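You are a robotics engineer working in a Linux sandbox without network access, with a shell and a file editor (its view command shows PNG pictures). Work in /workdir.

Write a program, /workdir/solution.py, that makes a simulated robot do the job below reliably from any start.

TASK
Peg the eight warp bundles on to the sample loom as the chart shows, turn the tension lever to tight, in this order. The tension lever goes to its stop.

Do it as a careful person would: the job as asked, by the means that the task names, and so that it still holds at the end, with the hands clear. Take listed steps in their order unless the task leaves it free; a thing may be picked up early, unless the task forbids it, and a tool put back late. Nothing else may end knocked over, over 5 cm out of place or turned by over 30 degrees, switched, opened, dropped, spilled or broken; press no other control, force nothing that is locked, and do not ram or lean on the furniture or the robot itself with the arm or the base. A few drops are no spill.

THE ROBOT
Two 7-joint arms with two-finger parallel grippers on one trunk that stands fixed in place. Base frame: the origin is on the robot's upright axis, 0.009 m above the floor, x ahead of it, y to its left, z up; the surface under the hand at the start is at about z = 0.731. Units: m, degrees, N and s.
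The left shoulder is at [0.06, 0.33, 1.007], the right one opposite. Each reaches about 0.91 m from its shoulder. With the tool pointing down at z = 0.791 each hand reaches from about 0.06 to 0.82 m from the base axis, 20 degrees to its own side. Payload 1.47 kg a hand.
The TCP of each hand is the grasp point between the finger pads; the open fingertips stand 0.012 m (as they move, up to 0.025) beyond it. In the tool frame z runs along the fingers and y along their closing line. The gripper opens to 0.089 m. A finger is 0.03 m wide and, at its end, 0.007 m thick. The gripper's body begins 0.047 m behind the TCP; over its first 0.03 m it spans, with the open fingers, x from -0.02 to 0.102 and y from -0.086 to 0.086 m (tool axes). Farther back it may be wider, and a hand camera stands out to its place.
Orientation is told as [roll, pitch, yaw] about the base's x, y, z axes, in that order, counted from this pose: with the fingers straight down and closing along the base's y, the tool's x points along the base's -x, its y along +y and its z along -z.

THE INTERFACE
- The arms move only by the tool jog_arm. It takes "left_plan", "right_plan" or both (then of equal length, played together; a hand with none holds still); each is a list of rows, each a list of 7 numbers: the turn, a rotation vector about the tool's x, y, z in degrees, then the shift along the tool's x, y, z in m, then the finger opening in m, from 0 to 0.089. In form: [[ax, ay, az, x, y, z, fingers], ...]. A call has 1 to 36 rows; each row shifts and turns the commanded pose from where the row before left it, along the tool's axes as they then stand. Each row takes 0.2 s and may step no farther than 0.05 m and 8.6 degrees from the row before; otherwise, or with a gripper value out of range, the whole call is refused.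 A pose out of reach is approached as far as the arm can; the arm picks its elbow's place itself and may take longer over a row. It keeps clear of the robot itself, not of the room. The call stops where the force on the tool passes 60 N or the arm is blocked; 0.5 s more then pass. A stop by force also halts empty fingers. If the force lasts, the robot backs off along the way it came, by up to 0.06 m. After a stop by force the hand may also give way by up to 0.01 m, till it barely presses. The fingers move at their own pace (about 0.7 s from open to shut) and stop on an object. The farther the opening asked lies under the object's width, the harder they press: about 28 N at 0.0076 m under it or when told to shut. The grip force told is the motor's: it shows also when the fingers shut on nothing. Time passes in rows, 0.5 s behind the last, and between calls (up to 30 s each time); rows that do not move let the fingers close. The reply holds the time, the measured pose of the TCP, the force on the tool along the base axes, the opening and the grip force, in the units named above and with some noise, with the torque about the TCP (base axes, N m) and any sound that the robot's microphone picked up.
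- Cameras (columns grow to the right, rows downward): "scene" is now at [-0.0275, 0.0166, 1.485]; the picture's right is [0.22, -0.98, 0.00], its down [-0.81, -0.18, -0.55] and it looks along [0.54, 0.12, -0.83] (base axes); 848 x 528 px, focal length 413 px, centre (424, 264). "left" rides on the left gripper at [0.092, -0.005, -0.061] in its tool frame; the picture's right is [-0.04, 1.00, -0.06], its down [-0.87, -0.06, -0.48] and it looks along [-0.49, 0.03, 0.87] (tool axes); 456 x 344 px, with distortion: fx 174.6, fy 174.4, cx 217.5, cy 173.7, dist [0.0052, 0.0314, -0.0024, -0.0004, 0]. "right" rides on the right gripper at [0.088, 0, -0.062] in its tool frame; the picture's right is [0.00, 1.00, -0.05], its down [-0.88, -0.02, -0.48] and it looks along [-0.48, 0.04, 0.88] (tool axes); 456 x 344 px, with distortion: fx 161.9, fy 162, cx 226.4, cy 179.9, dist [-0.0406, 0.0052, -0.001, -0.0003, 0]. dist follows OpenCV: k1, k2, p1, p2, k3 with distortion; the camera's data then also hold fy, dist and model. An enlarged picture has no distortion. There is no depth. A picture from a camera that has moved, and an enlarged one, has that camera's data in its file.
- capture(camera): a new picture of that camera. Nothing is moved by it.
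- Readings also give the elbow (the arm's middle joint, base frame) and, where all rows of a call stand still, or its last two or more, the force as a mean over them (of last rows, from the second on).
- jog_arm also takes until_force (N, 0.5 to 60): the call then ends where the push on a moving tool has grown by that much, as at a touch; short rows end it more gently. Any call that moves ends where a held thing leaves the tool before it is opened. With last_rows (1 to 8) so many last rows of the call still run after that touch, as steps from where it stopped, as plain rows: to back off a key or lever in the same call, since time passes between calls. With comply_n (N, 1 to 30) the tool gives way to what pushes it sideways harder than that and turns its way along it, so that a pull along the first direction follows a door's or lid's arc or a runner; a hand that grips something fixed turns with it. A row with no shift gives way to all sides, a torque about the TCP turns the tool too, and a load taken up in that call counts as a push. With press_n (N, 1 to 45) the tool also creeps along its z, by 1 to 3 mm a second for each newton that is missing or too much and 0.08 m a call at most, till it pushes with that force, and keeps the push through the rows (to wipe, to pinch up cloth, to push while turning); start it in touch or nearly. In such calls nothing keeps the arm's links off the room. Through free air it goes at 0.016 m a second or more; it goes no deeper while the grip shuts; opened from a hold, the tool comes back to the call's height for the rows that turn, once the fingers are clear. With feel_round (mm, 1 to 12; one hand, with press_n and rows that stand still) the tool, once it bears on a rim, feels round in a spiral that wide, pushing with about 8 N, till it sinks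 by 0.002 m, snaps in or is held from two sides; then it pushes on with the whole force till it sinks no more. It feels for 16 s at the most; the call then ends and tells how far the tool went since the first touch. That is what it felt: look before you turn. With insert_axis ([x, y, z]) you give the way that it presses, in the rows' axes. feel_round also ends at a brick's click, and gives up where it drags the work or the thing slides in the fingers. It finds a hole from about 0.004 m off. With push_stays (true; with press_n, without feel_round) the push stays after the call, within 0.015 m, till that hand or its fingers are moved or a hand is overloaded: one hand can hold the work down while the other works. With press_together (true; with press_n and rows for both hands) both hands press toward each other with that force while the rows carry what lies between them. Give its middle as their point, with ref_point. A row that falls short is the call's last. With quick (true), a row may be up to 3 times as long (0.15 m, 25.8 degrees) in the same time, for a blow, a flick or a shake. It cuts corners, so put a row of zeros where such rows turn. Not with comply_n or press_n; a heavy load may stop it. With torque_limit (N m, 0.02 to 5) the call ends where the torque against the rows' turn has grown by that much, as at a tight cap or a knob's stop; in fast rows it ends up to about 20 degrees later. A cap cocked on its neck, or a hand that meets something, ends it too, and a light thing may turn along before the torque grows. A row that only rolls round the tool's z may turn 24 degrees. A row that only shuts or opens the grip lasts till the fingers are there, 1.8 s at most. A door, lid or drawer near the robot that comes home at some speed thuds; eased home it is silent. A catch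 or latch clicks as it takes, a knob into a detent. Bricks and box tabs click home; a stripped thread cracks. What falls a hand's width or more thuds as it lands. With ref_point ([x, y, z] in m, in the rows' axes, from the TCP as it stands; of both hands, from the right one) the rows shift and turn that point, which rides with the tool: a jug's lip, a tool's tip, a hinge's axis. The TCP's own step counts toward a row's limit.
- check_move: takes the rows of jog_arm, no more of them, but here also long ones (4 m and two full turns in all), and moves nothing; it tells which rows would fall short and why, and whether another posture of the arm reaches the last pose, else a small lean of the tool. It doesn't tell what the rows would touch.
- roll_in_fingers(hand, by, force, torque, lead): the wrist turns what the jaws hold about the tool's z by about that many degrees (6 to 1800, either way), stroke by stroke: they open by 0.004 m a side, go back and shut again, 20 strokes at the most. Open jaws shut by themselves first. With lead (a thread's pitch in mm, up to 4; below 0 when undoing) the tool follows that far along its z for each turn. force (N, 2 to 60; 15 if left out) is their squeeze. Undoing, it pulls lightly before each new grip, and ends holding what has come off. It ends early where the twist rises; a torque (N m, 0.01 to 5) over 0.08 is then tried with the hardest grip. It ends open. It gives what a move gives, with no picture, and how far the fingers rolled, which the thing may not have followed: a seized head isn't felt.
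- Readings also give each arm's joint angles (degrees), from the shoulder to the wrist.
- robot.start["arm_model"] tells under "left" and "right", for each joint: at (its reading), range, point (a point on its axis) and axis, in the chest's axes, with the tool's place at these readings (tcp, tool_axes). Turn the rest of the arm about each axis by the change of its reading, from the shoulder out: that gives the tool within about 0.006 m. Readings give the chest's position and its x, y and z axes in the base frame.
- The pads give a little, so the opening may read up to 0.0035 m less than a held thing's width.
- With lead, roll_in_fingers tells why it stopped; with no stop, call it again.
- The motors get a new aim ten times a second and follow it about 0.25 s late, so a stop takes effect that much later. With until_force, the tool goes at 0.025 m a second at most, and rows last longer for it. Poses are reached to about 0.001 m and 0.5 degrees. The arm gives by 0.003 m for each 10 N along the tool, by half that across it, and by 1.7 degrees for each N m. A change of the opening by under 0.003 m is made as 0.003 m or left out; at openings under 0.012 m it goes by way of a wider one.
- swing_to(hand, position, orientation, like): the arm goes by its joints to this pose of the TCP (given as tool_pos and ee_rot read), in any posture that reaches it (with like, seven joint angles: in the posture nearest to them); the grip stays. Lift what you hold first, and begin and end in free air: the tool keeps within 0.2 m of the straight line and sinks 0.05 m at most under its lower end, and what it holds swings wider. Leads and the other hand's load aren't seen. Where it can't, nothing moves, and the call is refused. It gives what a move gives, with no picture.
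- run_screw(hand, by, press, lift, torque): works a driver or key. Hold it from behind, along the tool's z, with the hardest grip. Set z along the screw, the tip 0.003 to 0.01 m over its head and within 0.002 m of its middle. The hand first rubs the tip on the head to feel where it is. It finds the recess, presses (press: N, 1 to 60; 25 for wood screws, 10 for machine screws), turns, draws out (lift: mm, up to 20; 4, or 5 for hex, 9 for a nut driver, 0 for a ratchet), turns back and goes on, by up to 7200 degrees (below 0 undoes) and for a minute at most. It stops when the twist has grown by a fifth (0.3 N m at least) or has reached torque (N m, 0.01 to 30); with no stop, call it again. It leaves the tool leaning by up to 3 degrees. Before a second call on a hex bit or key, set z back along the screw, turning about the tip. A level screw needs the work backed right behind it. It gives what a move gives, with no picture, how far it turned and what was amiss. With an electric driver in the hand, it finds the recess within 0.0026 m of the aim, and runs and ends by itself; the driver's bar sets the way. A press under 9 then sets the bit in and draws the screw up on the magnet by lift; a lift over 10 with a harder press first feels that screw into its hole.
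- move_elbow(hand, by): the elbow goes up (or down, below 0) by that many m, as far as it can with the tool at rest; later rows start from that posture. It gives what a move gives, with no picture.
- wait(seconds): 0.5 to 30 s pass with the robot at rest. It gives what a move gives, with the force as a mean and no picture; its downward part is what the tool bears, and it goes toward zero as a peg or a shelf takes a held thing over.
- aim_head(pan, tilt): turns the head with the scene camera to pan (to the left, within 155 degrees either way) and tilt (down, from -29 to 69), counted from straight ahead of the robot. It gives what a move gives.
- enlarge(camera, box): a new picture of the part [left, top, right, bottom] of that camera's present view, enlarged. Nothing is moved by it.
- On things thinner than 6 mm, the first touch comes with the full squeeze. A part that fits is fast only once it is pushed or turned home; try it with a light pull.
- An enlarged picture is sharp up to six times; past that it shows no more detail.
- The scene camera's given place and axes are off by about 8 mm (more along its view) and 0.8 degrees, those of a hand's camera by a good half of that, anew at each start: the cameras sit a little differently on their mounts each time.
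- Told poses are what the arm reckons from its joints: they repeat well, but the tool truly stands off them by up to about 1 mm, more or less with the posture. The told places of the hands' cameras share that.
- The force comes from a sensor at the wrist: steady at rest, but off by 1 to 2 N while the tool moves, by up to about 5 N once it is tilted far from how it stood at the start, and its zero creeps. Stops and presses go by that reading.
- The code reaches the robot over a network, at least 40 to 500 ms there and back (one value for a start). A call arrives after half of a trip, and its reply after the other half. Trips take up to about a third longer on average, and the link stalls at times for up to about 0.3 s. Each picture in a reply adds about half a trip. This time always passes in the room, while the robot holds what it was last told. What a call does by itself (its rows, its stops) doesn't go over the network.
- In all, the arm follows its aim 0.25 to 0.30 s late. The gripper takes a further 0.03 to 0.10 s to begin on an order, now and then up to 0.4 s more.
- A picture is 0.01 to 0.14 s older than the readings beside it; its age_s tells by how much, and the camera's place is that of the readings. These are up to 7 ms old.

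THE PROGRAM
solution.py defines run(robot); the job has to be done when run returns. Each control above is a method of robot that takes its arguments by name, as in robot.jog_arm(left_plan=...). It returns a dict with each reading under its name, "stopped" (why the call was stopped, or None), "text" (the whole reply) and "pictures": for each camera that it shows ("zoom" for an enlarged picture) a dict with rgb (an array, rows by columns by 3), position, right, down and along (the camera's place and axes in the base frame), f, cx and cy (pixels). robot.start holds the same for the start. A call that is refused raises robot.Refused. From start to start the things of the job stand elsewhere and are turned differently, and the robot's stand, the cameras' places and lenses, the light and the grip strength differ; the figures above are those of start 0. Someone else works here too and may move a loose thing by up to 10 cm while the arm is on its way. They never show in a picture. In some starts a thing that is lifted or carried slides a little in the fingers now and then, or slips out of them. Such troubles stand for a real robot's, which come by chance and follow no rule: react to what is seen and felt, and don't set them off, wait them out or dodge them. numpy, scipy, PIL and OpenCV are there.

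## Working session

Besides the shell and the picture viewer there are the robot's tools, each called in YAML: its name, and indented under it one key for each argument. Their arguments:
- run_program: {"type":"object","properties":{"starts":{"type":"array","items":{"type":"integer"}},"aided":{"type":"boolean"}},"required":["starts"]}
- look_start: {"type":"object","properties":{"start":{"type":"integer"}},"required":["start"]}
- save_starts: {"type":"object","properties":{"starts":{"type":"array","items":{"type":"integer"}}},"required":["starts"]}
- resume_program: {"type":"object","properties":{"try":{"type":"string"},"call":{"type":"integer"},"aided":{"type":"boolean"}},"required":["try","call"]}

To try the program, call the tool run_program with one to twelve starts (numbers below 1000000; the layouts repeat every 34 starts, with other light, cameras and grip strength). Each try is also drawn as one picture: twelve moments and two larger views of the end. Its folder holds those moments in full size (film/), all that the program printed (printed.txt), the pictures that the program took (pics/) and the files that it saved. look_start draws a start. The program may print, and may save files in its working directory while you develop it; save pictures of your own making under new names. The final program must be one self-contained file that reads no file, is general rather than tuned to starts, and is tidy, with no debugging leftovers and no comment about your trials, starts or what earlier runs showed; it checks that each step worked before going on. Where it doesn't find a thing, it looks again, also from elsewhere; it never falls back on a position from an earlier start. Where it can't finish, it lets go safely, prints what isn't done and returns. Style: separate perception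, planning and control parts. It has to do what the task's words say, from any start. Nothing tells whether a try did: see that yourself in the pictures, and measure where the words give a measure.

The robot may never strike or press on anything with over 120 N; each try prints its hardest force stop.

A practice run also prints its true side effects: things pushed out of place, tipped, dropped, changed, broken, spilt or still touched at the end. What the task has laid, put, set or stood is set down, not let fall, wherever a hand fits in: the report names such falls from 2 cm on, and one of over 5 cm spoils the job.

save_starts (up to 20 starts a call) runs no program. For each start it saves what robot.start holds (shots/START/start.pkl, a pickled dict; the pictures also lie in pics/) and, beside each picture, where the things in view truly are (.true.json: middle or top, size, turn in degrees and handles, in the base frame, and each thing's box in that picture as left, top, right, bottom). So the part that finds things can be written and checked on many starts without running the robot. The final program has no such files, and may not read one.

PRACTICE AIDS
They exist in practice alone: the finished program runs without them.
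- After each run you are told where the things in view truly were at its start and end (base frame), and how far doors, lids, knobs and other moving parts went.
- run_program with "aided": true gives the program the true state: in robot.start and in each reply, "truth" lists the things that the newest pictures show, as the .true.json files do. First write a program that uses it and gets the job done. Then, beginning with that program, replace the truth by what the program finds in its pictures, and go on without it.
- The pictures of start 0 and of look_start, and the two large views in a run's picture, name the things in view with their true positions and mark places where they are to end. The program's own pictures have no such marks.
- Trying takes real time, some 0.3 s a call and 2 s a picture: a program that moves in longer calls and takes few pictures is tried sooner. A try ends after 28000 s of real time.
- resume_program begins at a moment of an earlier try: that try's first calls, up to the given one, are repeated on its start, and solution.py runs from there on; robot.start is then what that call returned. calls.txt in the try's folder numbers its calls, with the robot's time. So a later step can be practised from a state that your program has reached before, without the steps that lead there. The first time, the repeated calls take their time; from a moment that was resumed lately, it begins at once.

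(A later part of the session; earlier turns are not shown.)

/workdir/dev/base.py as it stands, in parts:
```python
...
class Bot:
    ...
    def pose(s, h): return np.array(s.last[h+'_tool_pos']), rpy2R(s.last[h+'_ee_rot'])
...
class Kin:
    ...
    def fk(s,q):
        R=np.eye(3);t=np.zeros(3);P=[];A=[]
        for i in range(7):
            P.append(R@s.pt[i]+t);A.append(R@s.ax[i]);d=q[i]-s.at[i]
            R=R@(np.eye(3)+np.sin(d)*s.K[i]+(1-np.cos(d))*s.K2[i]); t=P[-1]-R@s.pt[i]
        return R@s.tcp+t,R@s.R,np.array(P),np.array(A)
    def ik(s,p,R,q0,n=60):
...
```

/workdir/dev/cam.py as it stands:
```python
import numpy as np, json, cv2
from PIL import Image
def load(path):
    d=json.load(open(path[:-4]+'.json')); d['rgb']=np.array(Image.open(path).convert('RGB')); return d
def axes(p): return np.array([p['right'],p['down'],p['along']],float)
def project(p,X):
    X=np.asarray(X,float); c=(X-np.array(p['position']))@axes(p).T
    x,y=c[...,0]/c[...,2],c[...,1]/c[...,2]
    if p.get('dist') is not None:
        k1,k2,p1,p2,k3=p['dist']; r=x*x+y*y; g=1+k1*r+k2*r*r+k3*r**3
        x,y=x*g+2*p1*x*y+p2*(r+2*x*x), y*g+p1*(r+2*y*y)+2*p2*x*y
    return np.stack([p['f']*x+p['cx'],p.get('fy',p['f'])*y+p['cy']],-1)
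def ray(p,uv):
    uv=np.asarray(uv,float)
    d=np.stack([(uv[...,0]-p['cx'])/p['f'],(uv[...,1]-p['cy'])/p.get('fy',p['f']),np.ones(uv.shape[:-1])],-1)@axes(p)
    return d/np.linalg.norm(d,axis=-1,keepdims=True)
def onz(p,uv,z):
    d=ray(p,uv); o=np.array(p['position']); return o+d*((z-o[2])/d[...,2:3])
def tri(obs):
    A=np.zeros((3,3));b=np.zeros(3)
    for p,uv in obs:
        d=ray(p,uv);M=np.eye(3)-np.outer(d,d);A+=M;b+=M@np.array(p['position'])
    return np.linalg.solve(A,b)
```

View /tmp/m.png

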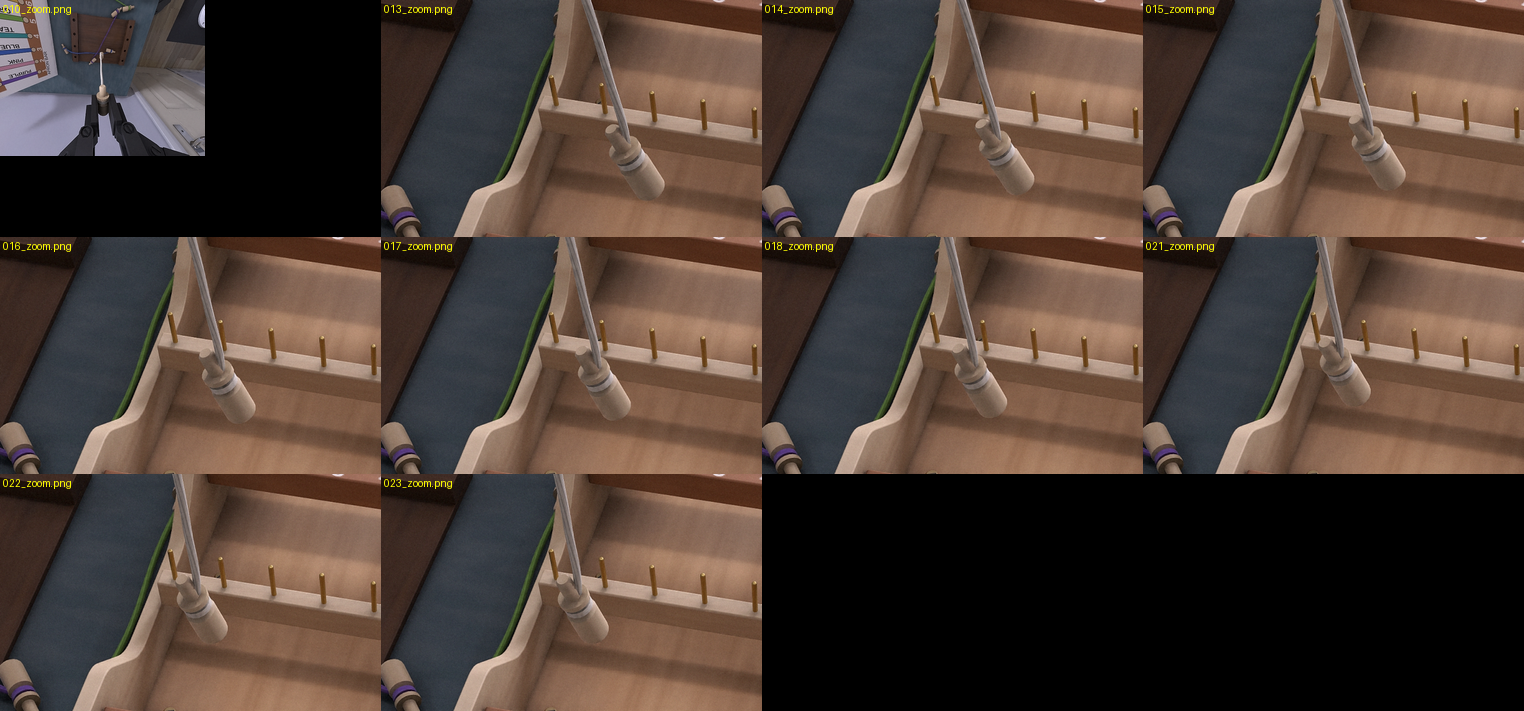

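```bash
cd /workdir; cat >> dev/cam.py <<'EOF'
def ortho(p,z,x0,x1,y0,y1,res):
    xs=np.arange(x1,x0,-res); ys=np.arange(y1,y0,-res)
    X=np.stack(np.broadcast_arrays(xs[:,None],ys[None,:],z),-1)
    c=(X-np.array(p['position']))@axes(p).T
    uv=project(p,X).astype(np.float32)
    bad=(c[...,2]<0.01)|(np.hypot(c[...,0],c[...,1])>2.1*c[...,2]); uv[bad]=-10
    return cv2.remap(p['rgb'],uv[...,0]-.5,uv[...,1]-.5,cv2.INTER_LINEAR)
EOF
python3 -c "
import sys,pickle; sys.path.insert(0,'dev')
from cam import *
ims=[]
for st in range(12):
    d=pickle.load(open(f'shots/{st}/start.pkl','rb'))
    l,r=[ortho(d['pictures'][h],0.735,0.2,0.95,-0.7,0.8,0.0025) for h in ('left','right')]
    ym=(d['left_tool_pos'][1]+d['right_tool_pos'][1])/2; k=int((0.8-ym)/0.0025)
    im=np.ascontiguousarray(np.hstack([l[:,:k],r[:,k:]]))
    cv2.line(im,(320,0),(320,300),(255,255,0),1); cv2.line(im,(0,180),(600,180),(255,255,0),1); cv2.putText(im,str(st),(5,290),0,0.8,(255,255,0),2)
    ims.append(im)
Image.fromarray(np.vstack([np.hstack(ims[i:i+3]) for i in range(0,12,3)])).save('/tmp/m.png')
"
```

```text
(no output)
```

View /tmp/m.png

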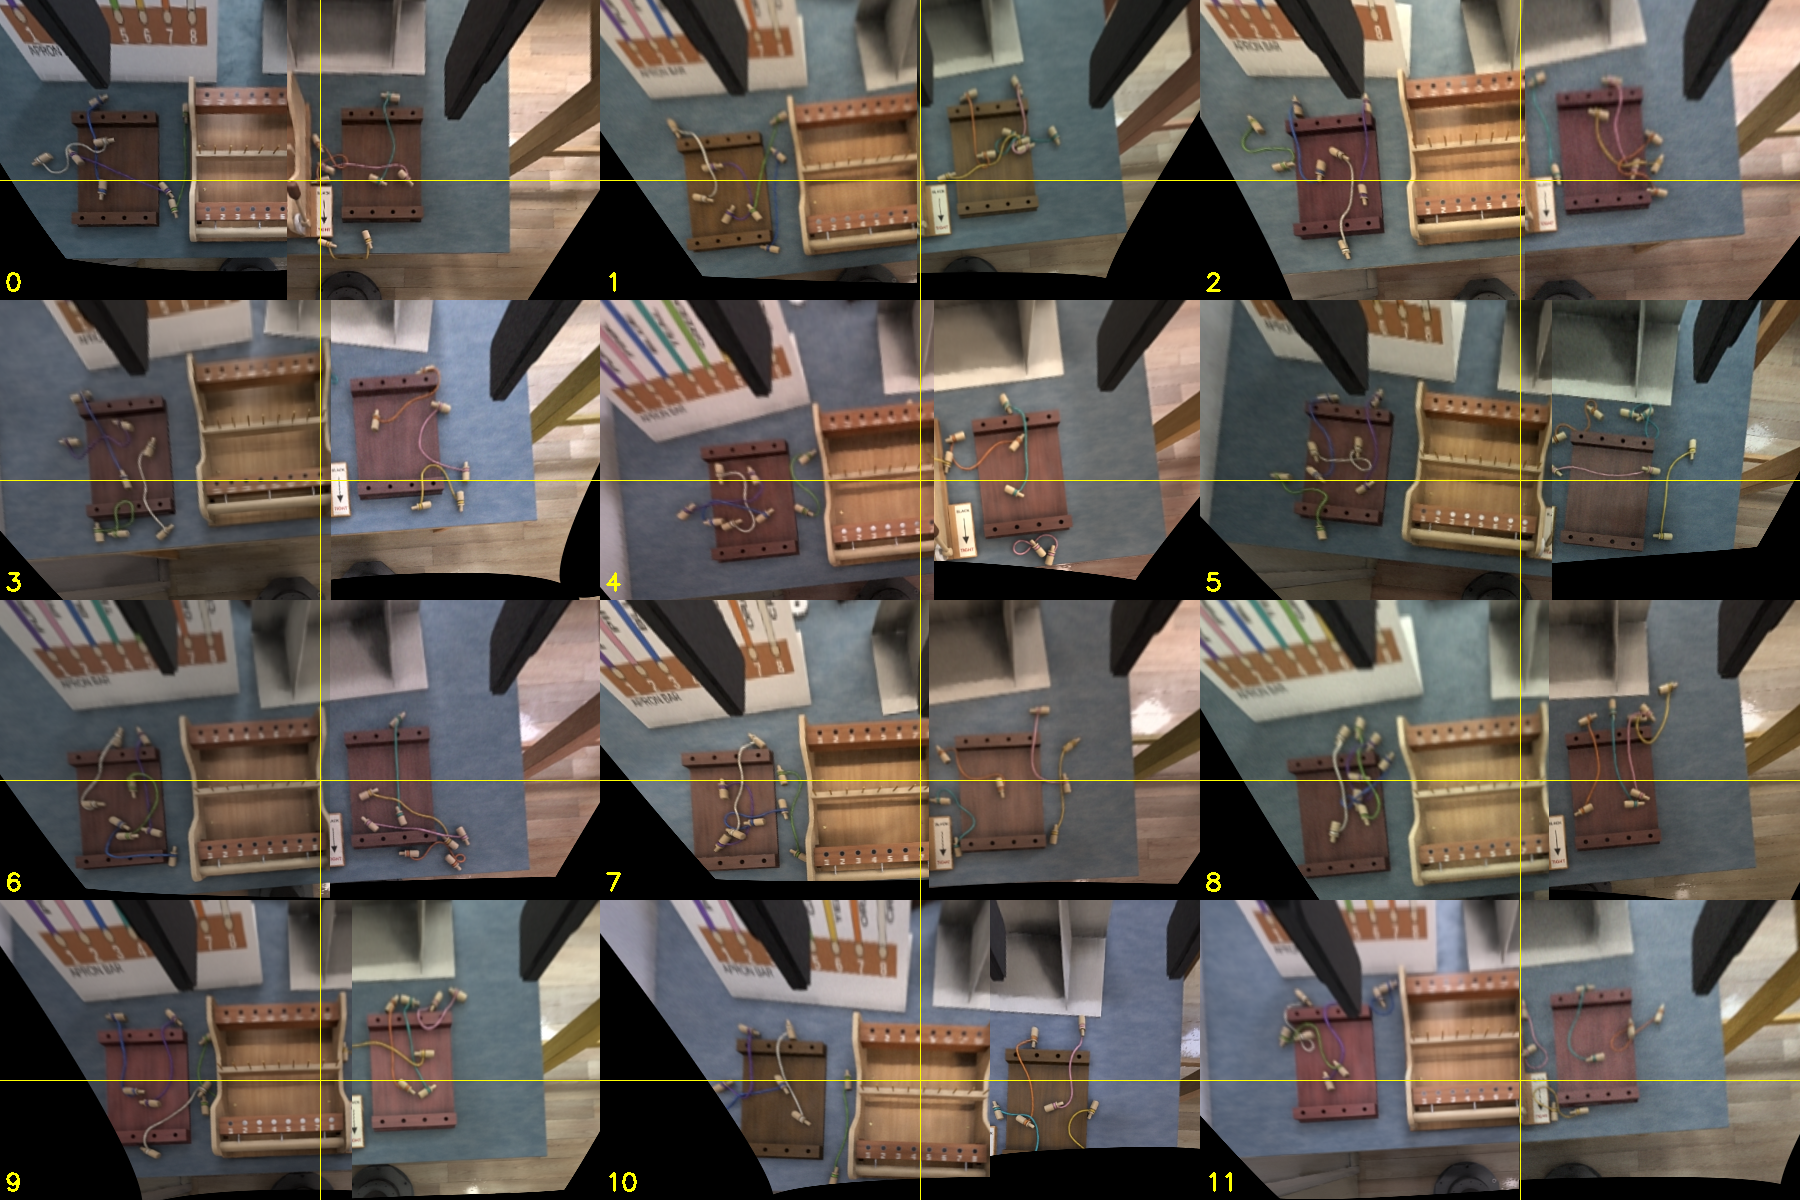

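```bash
cd /workdir; cat > dev/kin1.py <<'EOF'
import sys; sys.path.insert(0,'dev')
from base import *
np.set_printoptions(precision=2,suppress=True,linewidth=200)
st=pickle.load(open('shots/0/start.pkl','rb'))
def Rw(s,elev,roll,az=0):
    e=np.radians(elev); z=np.array([0,-s*np.cos(e),np.sin(e)]); x=np.array([0,s*np.sin(e),np.cos(e)])
    return Rot.from_euler('z',s*az,degrees=True).as_matrix()@np.c_[x,np.cross(z,x),z]@Rot.from_euler('z',s*roll,degrees=True).as_matrix()
if __name__=='__main__':
  for h,s in (('left',1),('right',-1)):
    k=Kin(st,h); q=np.radians(st[h+'_joint angles'])
    p,R,_,_=k.fk(q)
    for name,p1,R1 in [('D',[0.5,0,0.9],Rw(s,-70,0)),('H',[0.45,0.1*s,1.25],Rw(s,0,0)),('T',[0.45,0.0*s,1.45],Rw(s,0,0)),('H',[0.45,0.1*s,1.25],Rw(s,0,90)),('H',[0.45,0.1*s,1.25],Rw(s,20,170)),('U',[0.45,0,1.18],Rw(s,70,180)),('H',[0.45,0.1*s,1.25],Rw(s,0,90)),('H',[0.45,0.1*s,1.25],Rw(s,0,0)),('D',[0.5,0,0.9],Rw(s,-70,0)),('Dback',[0.68,0,0.83],Rw(s,-70,0)),('Dback',[0.6,0.3*s,0.83],Rw(s,-70,0)),('Dfront',[0.44,-0.3*s,0.83],Rw(s,-70,0)),('Dfront',[0.33,0*s,0.83],Rw(s,-70,0))]:
        p,R,_,_=k.fk(q); rv=Rot.from_matrix(R.T@R1).as_rotvec()
        for t in np.linspace(0,1,21)[1:]:
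            q2=k.ik(p+(np.array(p1)-p)*t,R@Rot.from_rotvec(rv*t).as_matrix(),q)
            if q2 is None: print('fail',t); break
            q=q2
        P=k.fk(q)[2]; print(h,name,np.degrees(q).round(),'elbow',P[3],'wrist',P[5])
EOF
python3 dev/kin1.py
```

```text
left D [ 79.  20. -52. 114.  45.  51. -88.] elbow [0.13 0.21 1.27] wrist [0.42 0.09 1.13]
left H [  76.  -41.  -56.  126.   63.   57. -100.] elbow [0.06 0.5  1.25] wrist [0.38 0.35 1.26]
left T [ 87. -21. -52.  92.  66.  57. -76.] elbow [0.1  0.41 1.29] wrist [0.38 0.25 1.43]
left H [ 86. -52. -58. 127.  51.  47. 177.] elbow [0.09 0.55 1.21] wrist [0.37 0.35 1.25]
left H [104. -85. -62. 137.  40.  24.  92.] elbow [0.18 0.6  1.06] wrist [0.37 0.34 1.18]
left U [ 139. -116.  -84.  124.   66.   51.   14.] elbow [0.3  0.46 0.88] wrist [0.43 0.15 0.97]
left H [137. -86. -44.  95. 142. -54.  62.] elbow [0.3  0.5  1.06] wrist [0.49 0.35 1.32]
left H [127. -73. -61.  92. 173. -48. 127.] elbow [0.26 0.52 1.12] wrist [0.51 0.35 1.3 ]
fail 1.0
left D [ 173.  -54. -111.   76.  144.  -63.  145.] elbow [0.31 0.31 1.16] wrist [0.54 0.05 1.17]
fail 0.1
left Dback [ 174.  -56. -111.   73.  143.  -64.  144.] elbow [0.32 0.31 1.16] wrist [0.55 0.05 1.16]
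left Dback [ 149.  -71. -112.   60.  137.  -74.  109.] elbow [0.33 0.43 1.08] wrist [0.67 0.36 1.07]
fail 0.5
left Dfront [ 174.  -62. -116.   73.  138.  -60.  142.] elbow [0.33 0.31 1.12] wrist [0.57 0.06 1.08]
left Dfront [ 170.  -34. -112.  119.  146.  -35.  166.] elbow [0.25 0.31 1.24] wrist [0.35 0.02 1.09]
right D [ 50.  14. -19. 116.  31.  45. -79.] elbow [ 0.15 -0.25  1.28] wrist [ 0.43 -0.1   1.13]
right H [  41.  -21.  -36.  124.   80.   80. -107.] elbow [ 0.03 -0.4   1.3 ] wrist [ 0.38 -0.35  1.27]
right T [ 46. -11. -25.  91.  82.  70. -80.] elbow [ 0.07 -0.35  1.3 ] wrist [ 0.38 -0.25  1.44]
right H [ 43. -22. -37. 124.  80.  79. 163.] elbow [ 0.03 -0.4   1.29] wrist [ 0.38 -0.35  1.27]
right H [ 49. -18. -45. 132.  99.  89.  70.] elbow [ 0.05 -0.4   1.3 ] wrist [ 0.38 -0.35  1.2 ]
right U [ 55.  29. -26. 130. 171. 145.  51.] elbow [ 0.18 -0.19  1.24] wrist [ 0.39 -0.13  0.96]
right H [ 46. -23. -39. 124.  79.  77. 164.] elbow [ 0.03 -0.41  1.29] wrist [ 0.38 -0.35  1.27]
right H [  43.  -22.  -37.  124.   80.   79. -107.] elbow [ 0.03 -0.4   1.29] wrist [ 0.38 -0.35  1.27]
right D [ 50.  14. -19. 116.  31.  45. -79.] elbow [ 0.15 -0.25  1.28] wrist [ 0.43 -0.1   1.13]
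right Dback [ 33.  51. -17.  69.  37.  59. -86.] elbow [ 0.28 -0.2   1.15] wrist [ 0.6  -0.09  1.06]
right Dback [  18.   27.  -24.  108.   38.   55. -119.] elbow [ 0.23 -0.3   1.25] wrist [ 0.53 -0.35  1.07]
right Dfront [ 65.  51. -13.  70.  29.  46. -50.] elbow [ 0.18 -0.1   1.15] wrist [0.38 0.17 1.05]
right Dfront [ 62.  -1. -13. 148.  37.  22. -74.] elbow [ 0.09 -0.29  1.3 ] wrist [ 0.26 -0.1   1.05]
```

```bash
cd /workdir; cat dev/base.py > solution.py; cat >> solution.py <<'EOF'
def Rw(s,elev,roll,az=0):
    e=np.radians(elev); z=np.array([0,-s*np.cos(e),np.sin(e)]); x=np.array([0,s*np.sin(e),np.cos(e)])
    return Rot.from_euler('z',s*az,degrees=True).as_matrix()@np.c_[x,np.cross(z,x),z]@Rot.from_euler('z',s*roll,degrees=True).as_matrix()
def run(robot):
    b = Bot(robot); T=time.time()
    for h,s,o in (('left',1,'right'),('right',-1,'left')):
        b.last=robot.jog_arm(**{o+'_plan':b.rows(o,np.array([0.42,-s*0.42,1.1]),Rw(-s,-90,-60))})
        k=Kin(robot.start,h)
        for name,p1,R1 in [('D',[0.5,0,1.0],Rw(s,-70,0)),('H',[0.5,0.1*s,1.25],Rw(s,0,0)),('T',[0.5,0.0*s,1.45],Rw(s,0,0)),('H',[0.5,0.1*s,1.25],Rw(s,0,-90)),('H',[0.5,0.1*s,1.25],Rw(s,20,-170)),('U',[0.5,0,1.22],Rw(s,70,-180)),('T',[0.5,0.0*s,1.45],Rw(s,0,-180)),('U',[0.5,0,1.22],Rw(s,70,-180)),('H',[0.5,0.1*s,1.25],Rw(s,0,-90)),('H',[0.5,0.1*s,1.25],Rw(s,0,0)),('D',[0.5,0,1.0],Rw(s,-70,0)),('Dback',[0.66,0,0.95],Rw(s,-70,0)),('Dback',[0.6,0.3*s,0.95],Rw(s,-70,0)),('Dfront',[0.44,-0.15*s,0.95],Rw(s,-70,0)),('Dfront',[0.33,0*s,0.95],Rw(s,-70,0)),('D',[0.5,0,1.0],Rw(s,-70,0))]:
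            q=np.radians(b.last[h+'_joint angles']); p,R,_,_=k.fk(q); rv=Rot.from_matrix(R.T@R1).as_rotvec()
            for t in np.linspace(0,1,21)[1:]:
                q2=k.ik(p+(np.array(p1)-p)*t,R@Rot.from_rotvec(rv*t).as_matrix(),q)
                if q2 is None: break
                q=q2
            rows=b.rows(h,np.array(p1),R1); t0=b.last['t']; T=time.time()
            c=robot.check_move(**{h+'_plan':rows}); T1=time.time()
            if name=='U': print(c['text'][:300], list(c))
            b.last=robot.jog_arm(**{h+'_plan':rows})
            print(h[0],name,len(rows),'dt',round(b.last['t']-t0,1),round(T1-T,1),round(time.time()-T1,1),'q',np.round(b.last[h+'_joint angles']).astype(int),'d',(np.degrees(q)-b.last[h+'_joint angles']).round().astype(int)[:3],'err',((b.pose(h)[0]-p1)*1000).round(1),round(np.degrees(Rot.from_matrix(b.pose(h)[1]@R1.T).magnitude()),1),np.round(b.last[h+'_elbow'],2),b.last['stopped'])
    for i in range(8):
        d=0 if i<3 else 0.001
        b.last=robot.jog_arm(right_plan=[[0,0,0,0,d,0,0.089]]); print(b.last['t'],b.last['right_tool_pos'],b.last['right_ee_rot'])
EOF
```

```text
(no output)
```

run_program:
  starts: [0]
  aided: true

```text
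start 0: the program ran to its end; ended at 109 s after 74 calls; force stops 0; side effects: none; picture: runs/006_start0/film.png
truly, at the start (base frame, m): warp bundle middle [0.52, 0.491, 0.74]; warp peg middle [0.56, 0.601, 0.744], turned 131.0 degrees; warp peg middle [0.48, 0.381, 0.738], turned -49.0 degrees; warp bundle middle [0.532, -0.129, 0.74]; warp peg middle [0.502, -0.217, 0.744], turned 134.0 degrees; warp peg middle [0.532, -0.016, 0.738], turned 153.0 degrees; warp bundle middle [0.59, 0.553, 0.743]; warp peg middle [0.479, 0.535, 0.744], turned -97.0 degrees; warp peg middle [0.701, 0.548, 0.738], turned -150.0 degrees; warp bundle middle [0.602, -0.172, 0.744]; warp peg middle [0.496, -0.147, 0.744], turned 155.0 degrees; warp peg middle [0.709, -0.178, 0.738], turned 165.0 degrees; warp bundle middle [0.548, 0.341, 0.733]; warp peg middle [0.435, 0.363, 0.738], turned 107.0 degrees; warp peg middle [0.669, 0.334, 0.738], turned -89.0 degrees; warp bundle middle [0.314, -0.078, 0.707]
truly, at the end (base frame, m): warp bundle middle [0.52, 0.491, 0.74]; warp peg middle [0.56, 0.601, 0.744], turned 131.0 degrees; warp peg middle [0.48, 0.381, 0.738], turned -49.0 degrees; warp bundle middle [0.532, -0.129, 0.74]; warp peg middle [0.502, -0.217, 0.744], turned 134.0 degrees; warp peg middle [0.532, -0.016, 0.738], turned 153.0 degrees; warp bundle middle [0.59, 0.553, 0.743]; warp peg middle [0.479, 0.535, 0.744], turned -97.0 degrees; warp peg middle [0.701, 0.548, 0.738], turned -150.0 degrees; warp bundle middle [0.602, -0.172, 0.744]; warp peg middle [0.496, -0.147, 0.744], turned 155.0 degrees; warp peg middle [0.709, -0.178, 0.738], turned 165.0 degrees; warp bundle middle [0.548, 0.341, 0.733]; warp peg middle [0.435, 0.363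, 0.738], turned 107.0 degrees; warp peg middle [0.669, 0.334, 0.738], turned -89.0 degrees; warp bundle middle [0.314, -0.078, 0.707]
0.08 0.1  1.2 ] None
r D 10 dt 3.7 0.4 1.8 q [ 34   7  -4 108  21  57 -69] d [ 2  0 -2] err [ 0.4 -0.4  0.3] 0.3 [ 0.13 -0.28  1.29] None
r H 9 dt 3.6 0.2 1.8 q [  20   -7  -21  114   88   90 -108] d [ 2 -1 -1] err [ 0.6  0.2 -1.8] 0.2 [ 0.08 -0.34  1.3 ] None
r T 6 dt 2.9 0.3 1.5 q [ 25   0 -12  80  88  78 -80] d [ 1  0 -1] err [ 1.  -1.  -0.1] 0.1 [ 0.11 -0.32  1.3 ] None
r H 12 dt 4.0 0.2 2.1 q [ 24  -8 -24 114  87  89 -18] d [-5  0  4] err [-0.1  0.2  1.3] 0.1 [ 0.08 -0.35  1.3 ] None
r H 11 dt 3.1 0.3 1.5 q [ 23  -4 -25 123 106 100  52] d [ 1  0 -1] err [-0.7  0.2 -0.4] 0.3 [ 0.1  -0.34  1.3 ] None
every row is in reach ['stopped', 'text', 'every row is in reach', 'truth', 'pictures']
r U 7 dt 2.3 0.2 1.1 q [ 32  26  -6 120 158 135  46] d [-2  0  2] err [ 0.3 -0.3  0.5] 0.2 [ 0.21 -0.24  1.25] None
r T 9 dt 2.7 0.3 1.2 q [ 28   0 -15  80  88  77 101] d [ 2  0 -2] err [ 1.5  0.4 -1.5] 0.4 [ 0.11 -0.32  1.3 ] None
every row is in reach ['stopped', 'text', 'every row is in reach', 'truth', 'pictures']
r U 9 dt 2.9 0.1 1.2 q [ 33  26  -7 120 159 135  47] d [-2  0  2] err [-0.3  0.4  0.5] 0.4 [ 0.21 -0.24  1.25] None
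r H 14 dt 3.7 0.3 1.8 q [ 43  -9 -41 115  85  86 -18] d [ 3  0 -2] err [ 0.3 -0.2 -0.3] 0.3 [ 0.08 -0.36  1.3 ] None
r H 12 dt 3.3 0.1 1.5 q [  45   -9  -44  114   84   86 -108] d [-2  0  2] err [-0.1  0.3  0. ] 0.0 [ 0.08 -0.36  1.3 ] None
r D 9 dt 2.8 0.3 1.5 q [ 51   7 -22 107  24  58 -72] d [ 3  0 -3] err [ 0.4 -0.2  0.1] 0.3 [ 0.13 -0.28  1.29] None
r Dback 4 dt 2.5 0.2 1.2 q [ 37  40 -22  69  35  69 -80] d [-1  0  1] err [-0.5 -0.7  1. ] 0.3 [ 0.25 -0.21  1.2 ] None
r Dback 7 dt 3.2 0.4 1.6 q [  25   18  -34  102   32   69 -110] d [-2  0  2] err [-0.2  0.  -1.4] 0.3 [ 0.19 -0.3   1.27] None
r Dfront 11 dt 3.2 0.2 1.7 q [ 59  18 -12 102  24  48 -57] d [ 1  0 -2] err [-1.6  0.1  1.8] 0.3 [ 0.14 -0.22  1.27] None
r Dfront 5 dt 2.1 0.3 1.0 q [ 60 -17 -14 142  15  41 -54] d [-1  0  1] err [-0.3 -1.1 -0.6] 0.2 [ 0.05 -0.37  1.3 ] None
r D 4 dt 1.7 0.2 0.8 q [ 52   7 -23 107  24  58 -71] d [ 1  0 -1] err [ 0.3  0.6 -0.1] 0.3 [ 0.13 -0.27  1.29] None
102.1 [0.5004, 0.0001, 1.0002] [0.0, 19.9, -90.2]
103.0 [0.5004, 0.0001, 1.0003] [0.0, 19.9, -90.2]
103.9 [0.5004, 0.0001, 1.0002] [0.0, 19.9, -90.2]
104.8 [0.5014, 0.0001, 1.0003] [0.0, 19.9, -90.2]
105.7 [0.5024, 0.0005, 1.0003] [0.0, 19.9, -90.2]
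106.7 [0.5035, 0.0005, 1.0004] [0.0, 19.9, -90.2]
107.6 [0.5049, -0.0002, 1.0002] [0.0, 19.9, -90.2]
108.5 [0.5056, -0.0002, 1.0002] [0.0, 19.9, -90.2]
```

```bash
cd /workdir; cat $(ls -d runs/* | tail -1)/printed.txt | head -28
```

```text
l D 12 dt 3.3 0.2 1.8 q [ 80  10 -53 107  30  60 -75] d [0 0 0] err [-0.9  0.   0.4] 0.2 [0.12 0.25 1.29] None
l H 9 dt 2.7 0.4 1.4 q [  82  -26  -68  115   70   68 -104] d [ 0 -1  0] err [ 0.5 -1.  -0.2] 0.1 [0.09 0.45 1.28] None
l T 5 dt 2.8 0.2 1.4 q [ 96  -2 -82  80  86  76 -80] d [ 2 -1  0] err [ 1.2  0.3 -1.1] 0.1 [0.11 0.32 1.3 ] None
l H 12 dt 4.1 0.3 2.2 q [ 77 -23 -66 115  73  72 -15] d [0 1 0] err [-0.6  0.3  0.5] 0.1 [0.08 0.43 1.28] None
l H 11 dt 3.1 0.2 1.6 q [ 87 -23 -77 122  92  80  50] d [ 0 -1  0] err [-0.3 -0.7  0.5] 0.5 [0.11 0.44 1.28] None
every row is in reach ['stopped', 'text', 'every row is in reach', 'truth', 'pictures']
l U 7 dt 2.3 0.3 1.2 q [ 147  -61 -108  114  106   97   17] d [ 0  1 -1] err [0.9 0.3 0.1] 0.6 [0.31 0.43 1.14] None
l T 9 dt 2.8 0.2 1.5 q [105  -7 -84  80  78  70 101] d [-2  1  1] err [-0.3 -0.3  0.7] 0.2 [0.12 0.35 1.3 ] None
every row is in reach ['stopped', 'text', 'every row is in reach', 'truth', 'pictures']
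l U 9 dt 3.6 0.3 1.7 q [ 148  -57 -110  115  108  100   18] d [0 0 0] err [-0.8 -1.2  0.7] 0.2 [0.3  0.42 1.15] None
l H 14 dt 4.4 0.1 2.2 q [ 108   15 -120  115   99  106  -17] d [-1  0  0] err [ 0.6  0.7 -1.3] 0.1 [0.09 0.27 1.3 ] None
l H 12 dt 3.3 0.3 1.5 q [ 105   17 -118  115  100  107 -107] d [0 0 0] err [-0.2 -1.2  0.5] 0.2 [0.09 0.26 1.29] None
l D 9 dt 2.9 0.2 1.4 q [ 99  51 -98 103  70  91 -96] d [0 0 0] err [ 0.   1.  -0.5] 0.2 [0.08 0.1  1.19] None
l Dback 4 dt 1.7 0.3 0.8 q [ 59  62 -77  65  79  92 -92] d [0 0 0] err [-0.3  0.6  0.2] 0.2 [0.24 0.13 1.14] None
l Dback 7 dt 2.3 0.1 1.2 q [  56   51  -88   98   67   96 -129] d [-1  0  0] err [-2.   0.   0.5] 0.3 [0.23 0.17 1.19] None
l Dfront 11 dt 3.1 0.2 1.6 q [106  62 -92  96  81  86 -81] d [0 0 0] err [ 0.9 -0.6 -1.6] 0.5 [0.04 0.07 1.15] None
l Dfront 5 dt 1.9 0.3 1.0 q [ 137   63 -115  136   75   88  -94] d [0 0 0] err [0.5 0.7 0.3] 0.6 [-0.09  0.12  1.16] None
l D 4 dt 1.9 0.2 0.9 q [ 98  51 -98 102  70  91 -96] d [ 1  0 -1] err [ 1.3 -0.6 -1. ] 0.4 [0.08 0.1  1.2 ] None
r D 10 dt 3.7 0.4 1.8 q [ 34   7  -4 108  21  57 -69] d [ 2  0 -2] err [ 0.4 -0.4  0.3] 0.3 [ 0.13 -0.28  1.29] None
r H 9 dt 3.6 0.2 1.8 q [  20   -7  -21  114   88   90 -108] d [ 2 -1 -1] err [ 0.6  0.2 -1.8] 0.2 [ 0.08 -0.34  1.3 ] None
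r T 6 dt 2.9 0.3 1.5 q [ 25   0 -12  80  88  78 -80] d [ 1  0 -1] err [ 1.  -1.  -0.1] 0.1 [ 0.11 -0.32  1.3 ] None
r H 12 dt 4.0 0.2 2.1 q [ 24  -8 -24 114  87  89 -18] d [-5  0  4] err [-0.1  0.2  1.3] 0.1 [ 0.08 -0.35  1.3 ] None
r H 11 dt 3.1 0.3 1.5 q [ 23  -4 -25 123 106 100  52] d [ 1  0 -1] err [-0.7  0.2 -0.4] 0.3 [ 0.1  -0.34  1.3 ] None
every row is in reach ['stopped', 'text', 'every row is in reach', 'truth', 'pictures']
r U 7 dt 2.3 0.2 1.1 q [ 32  26  -6 120 158 135  46] d [-2  0  2] err [ 0.3 -0.3  0.5] 0.2 [ 0.21 -0.24  1.25] None
r T 9 dt 2.7 0.3 1.2 q [ 28   0 -15  80  88  77 101] d [ 2  0 -2] err [ 1.5  0.4 -1.5] 0.4 [ 0.11 -0.32  1.3 ] None
every row is in reach ['stopped', 'text', 'every row is in reach', 'truth', 'pictures']
r U 9 dt 2.9 0.1 1.2 q [ 33  26  -7 120 159 135  47] d [-2  0  2] err [-0.3  0.4  0.5] 0.4 [ 0.21 -0.24  1.25] None
```

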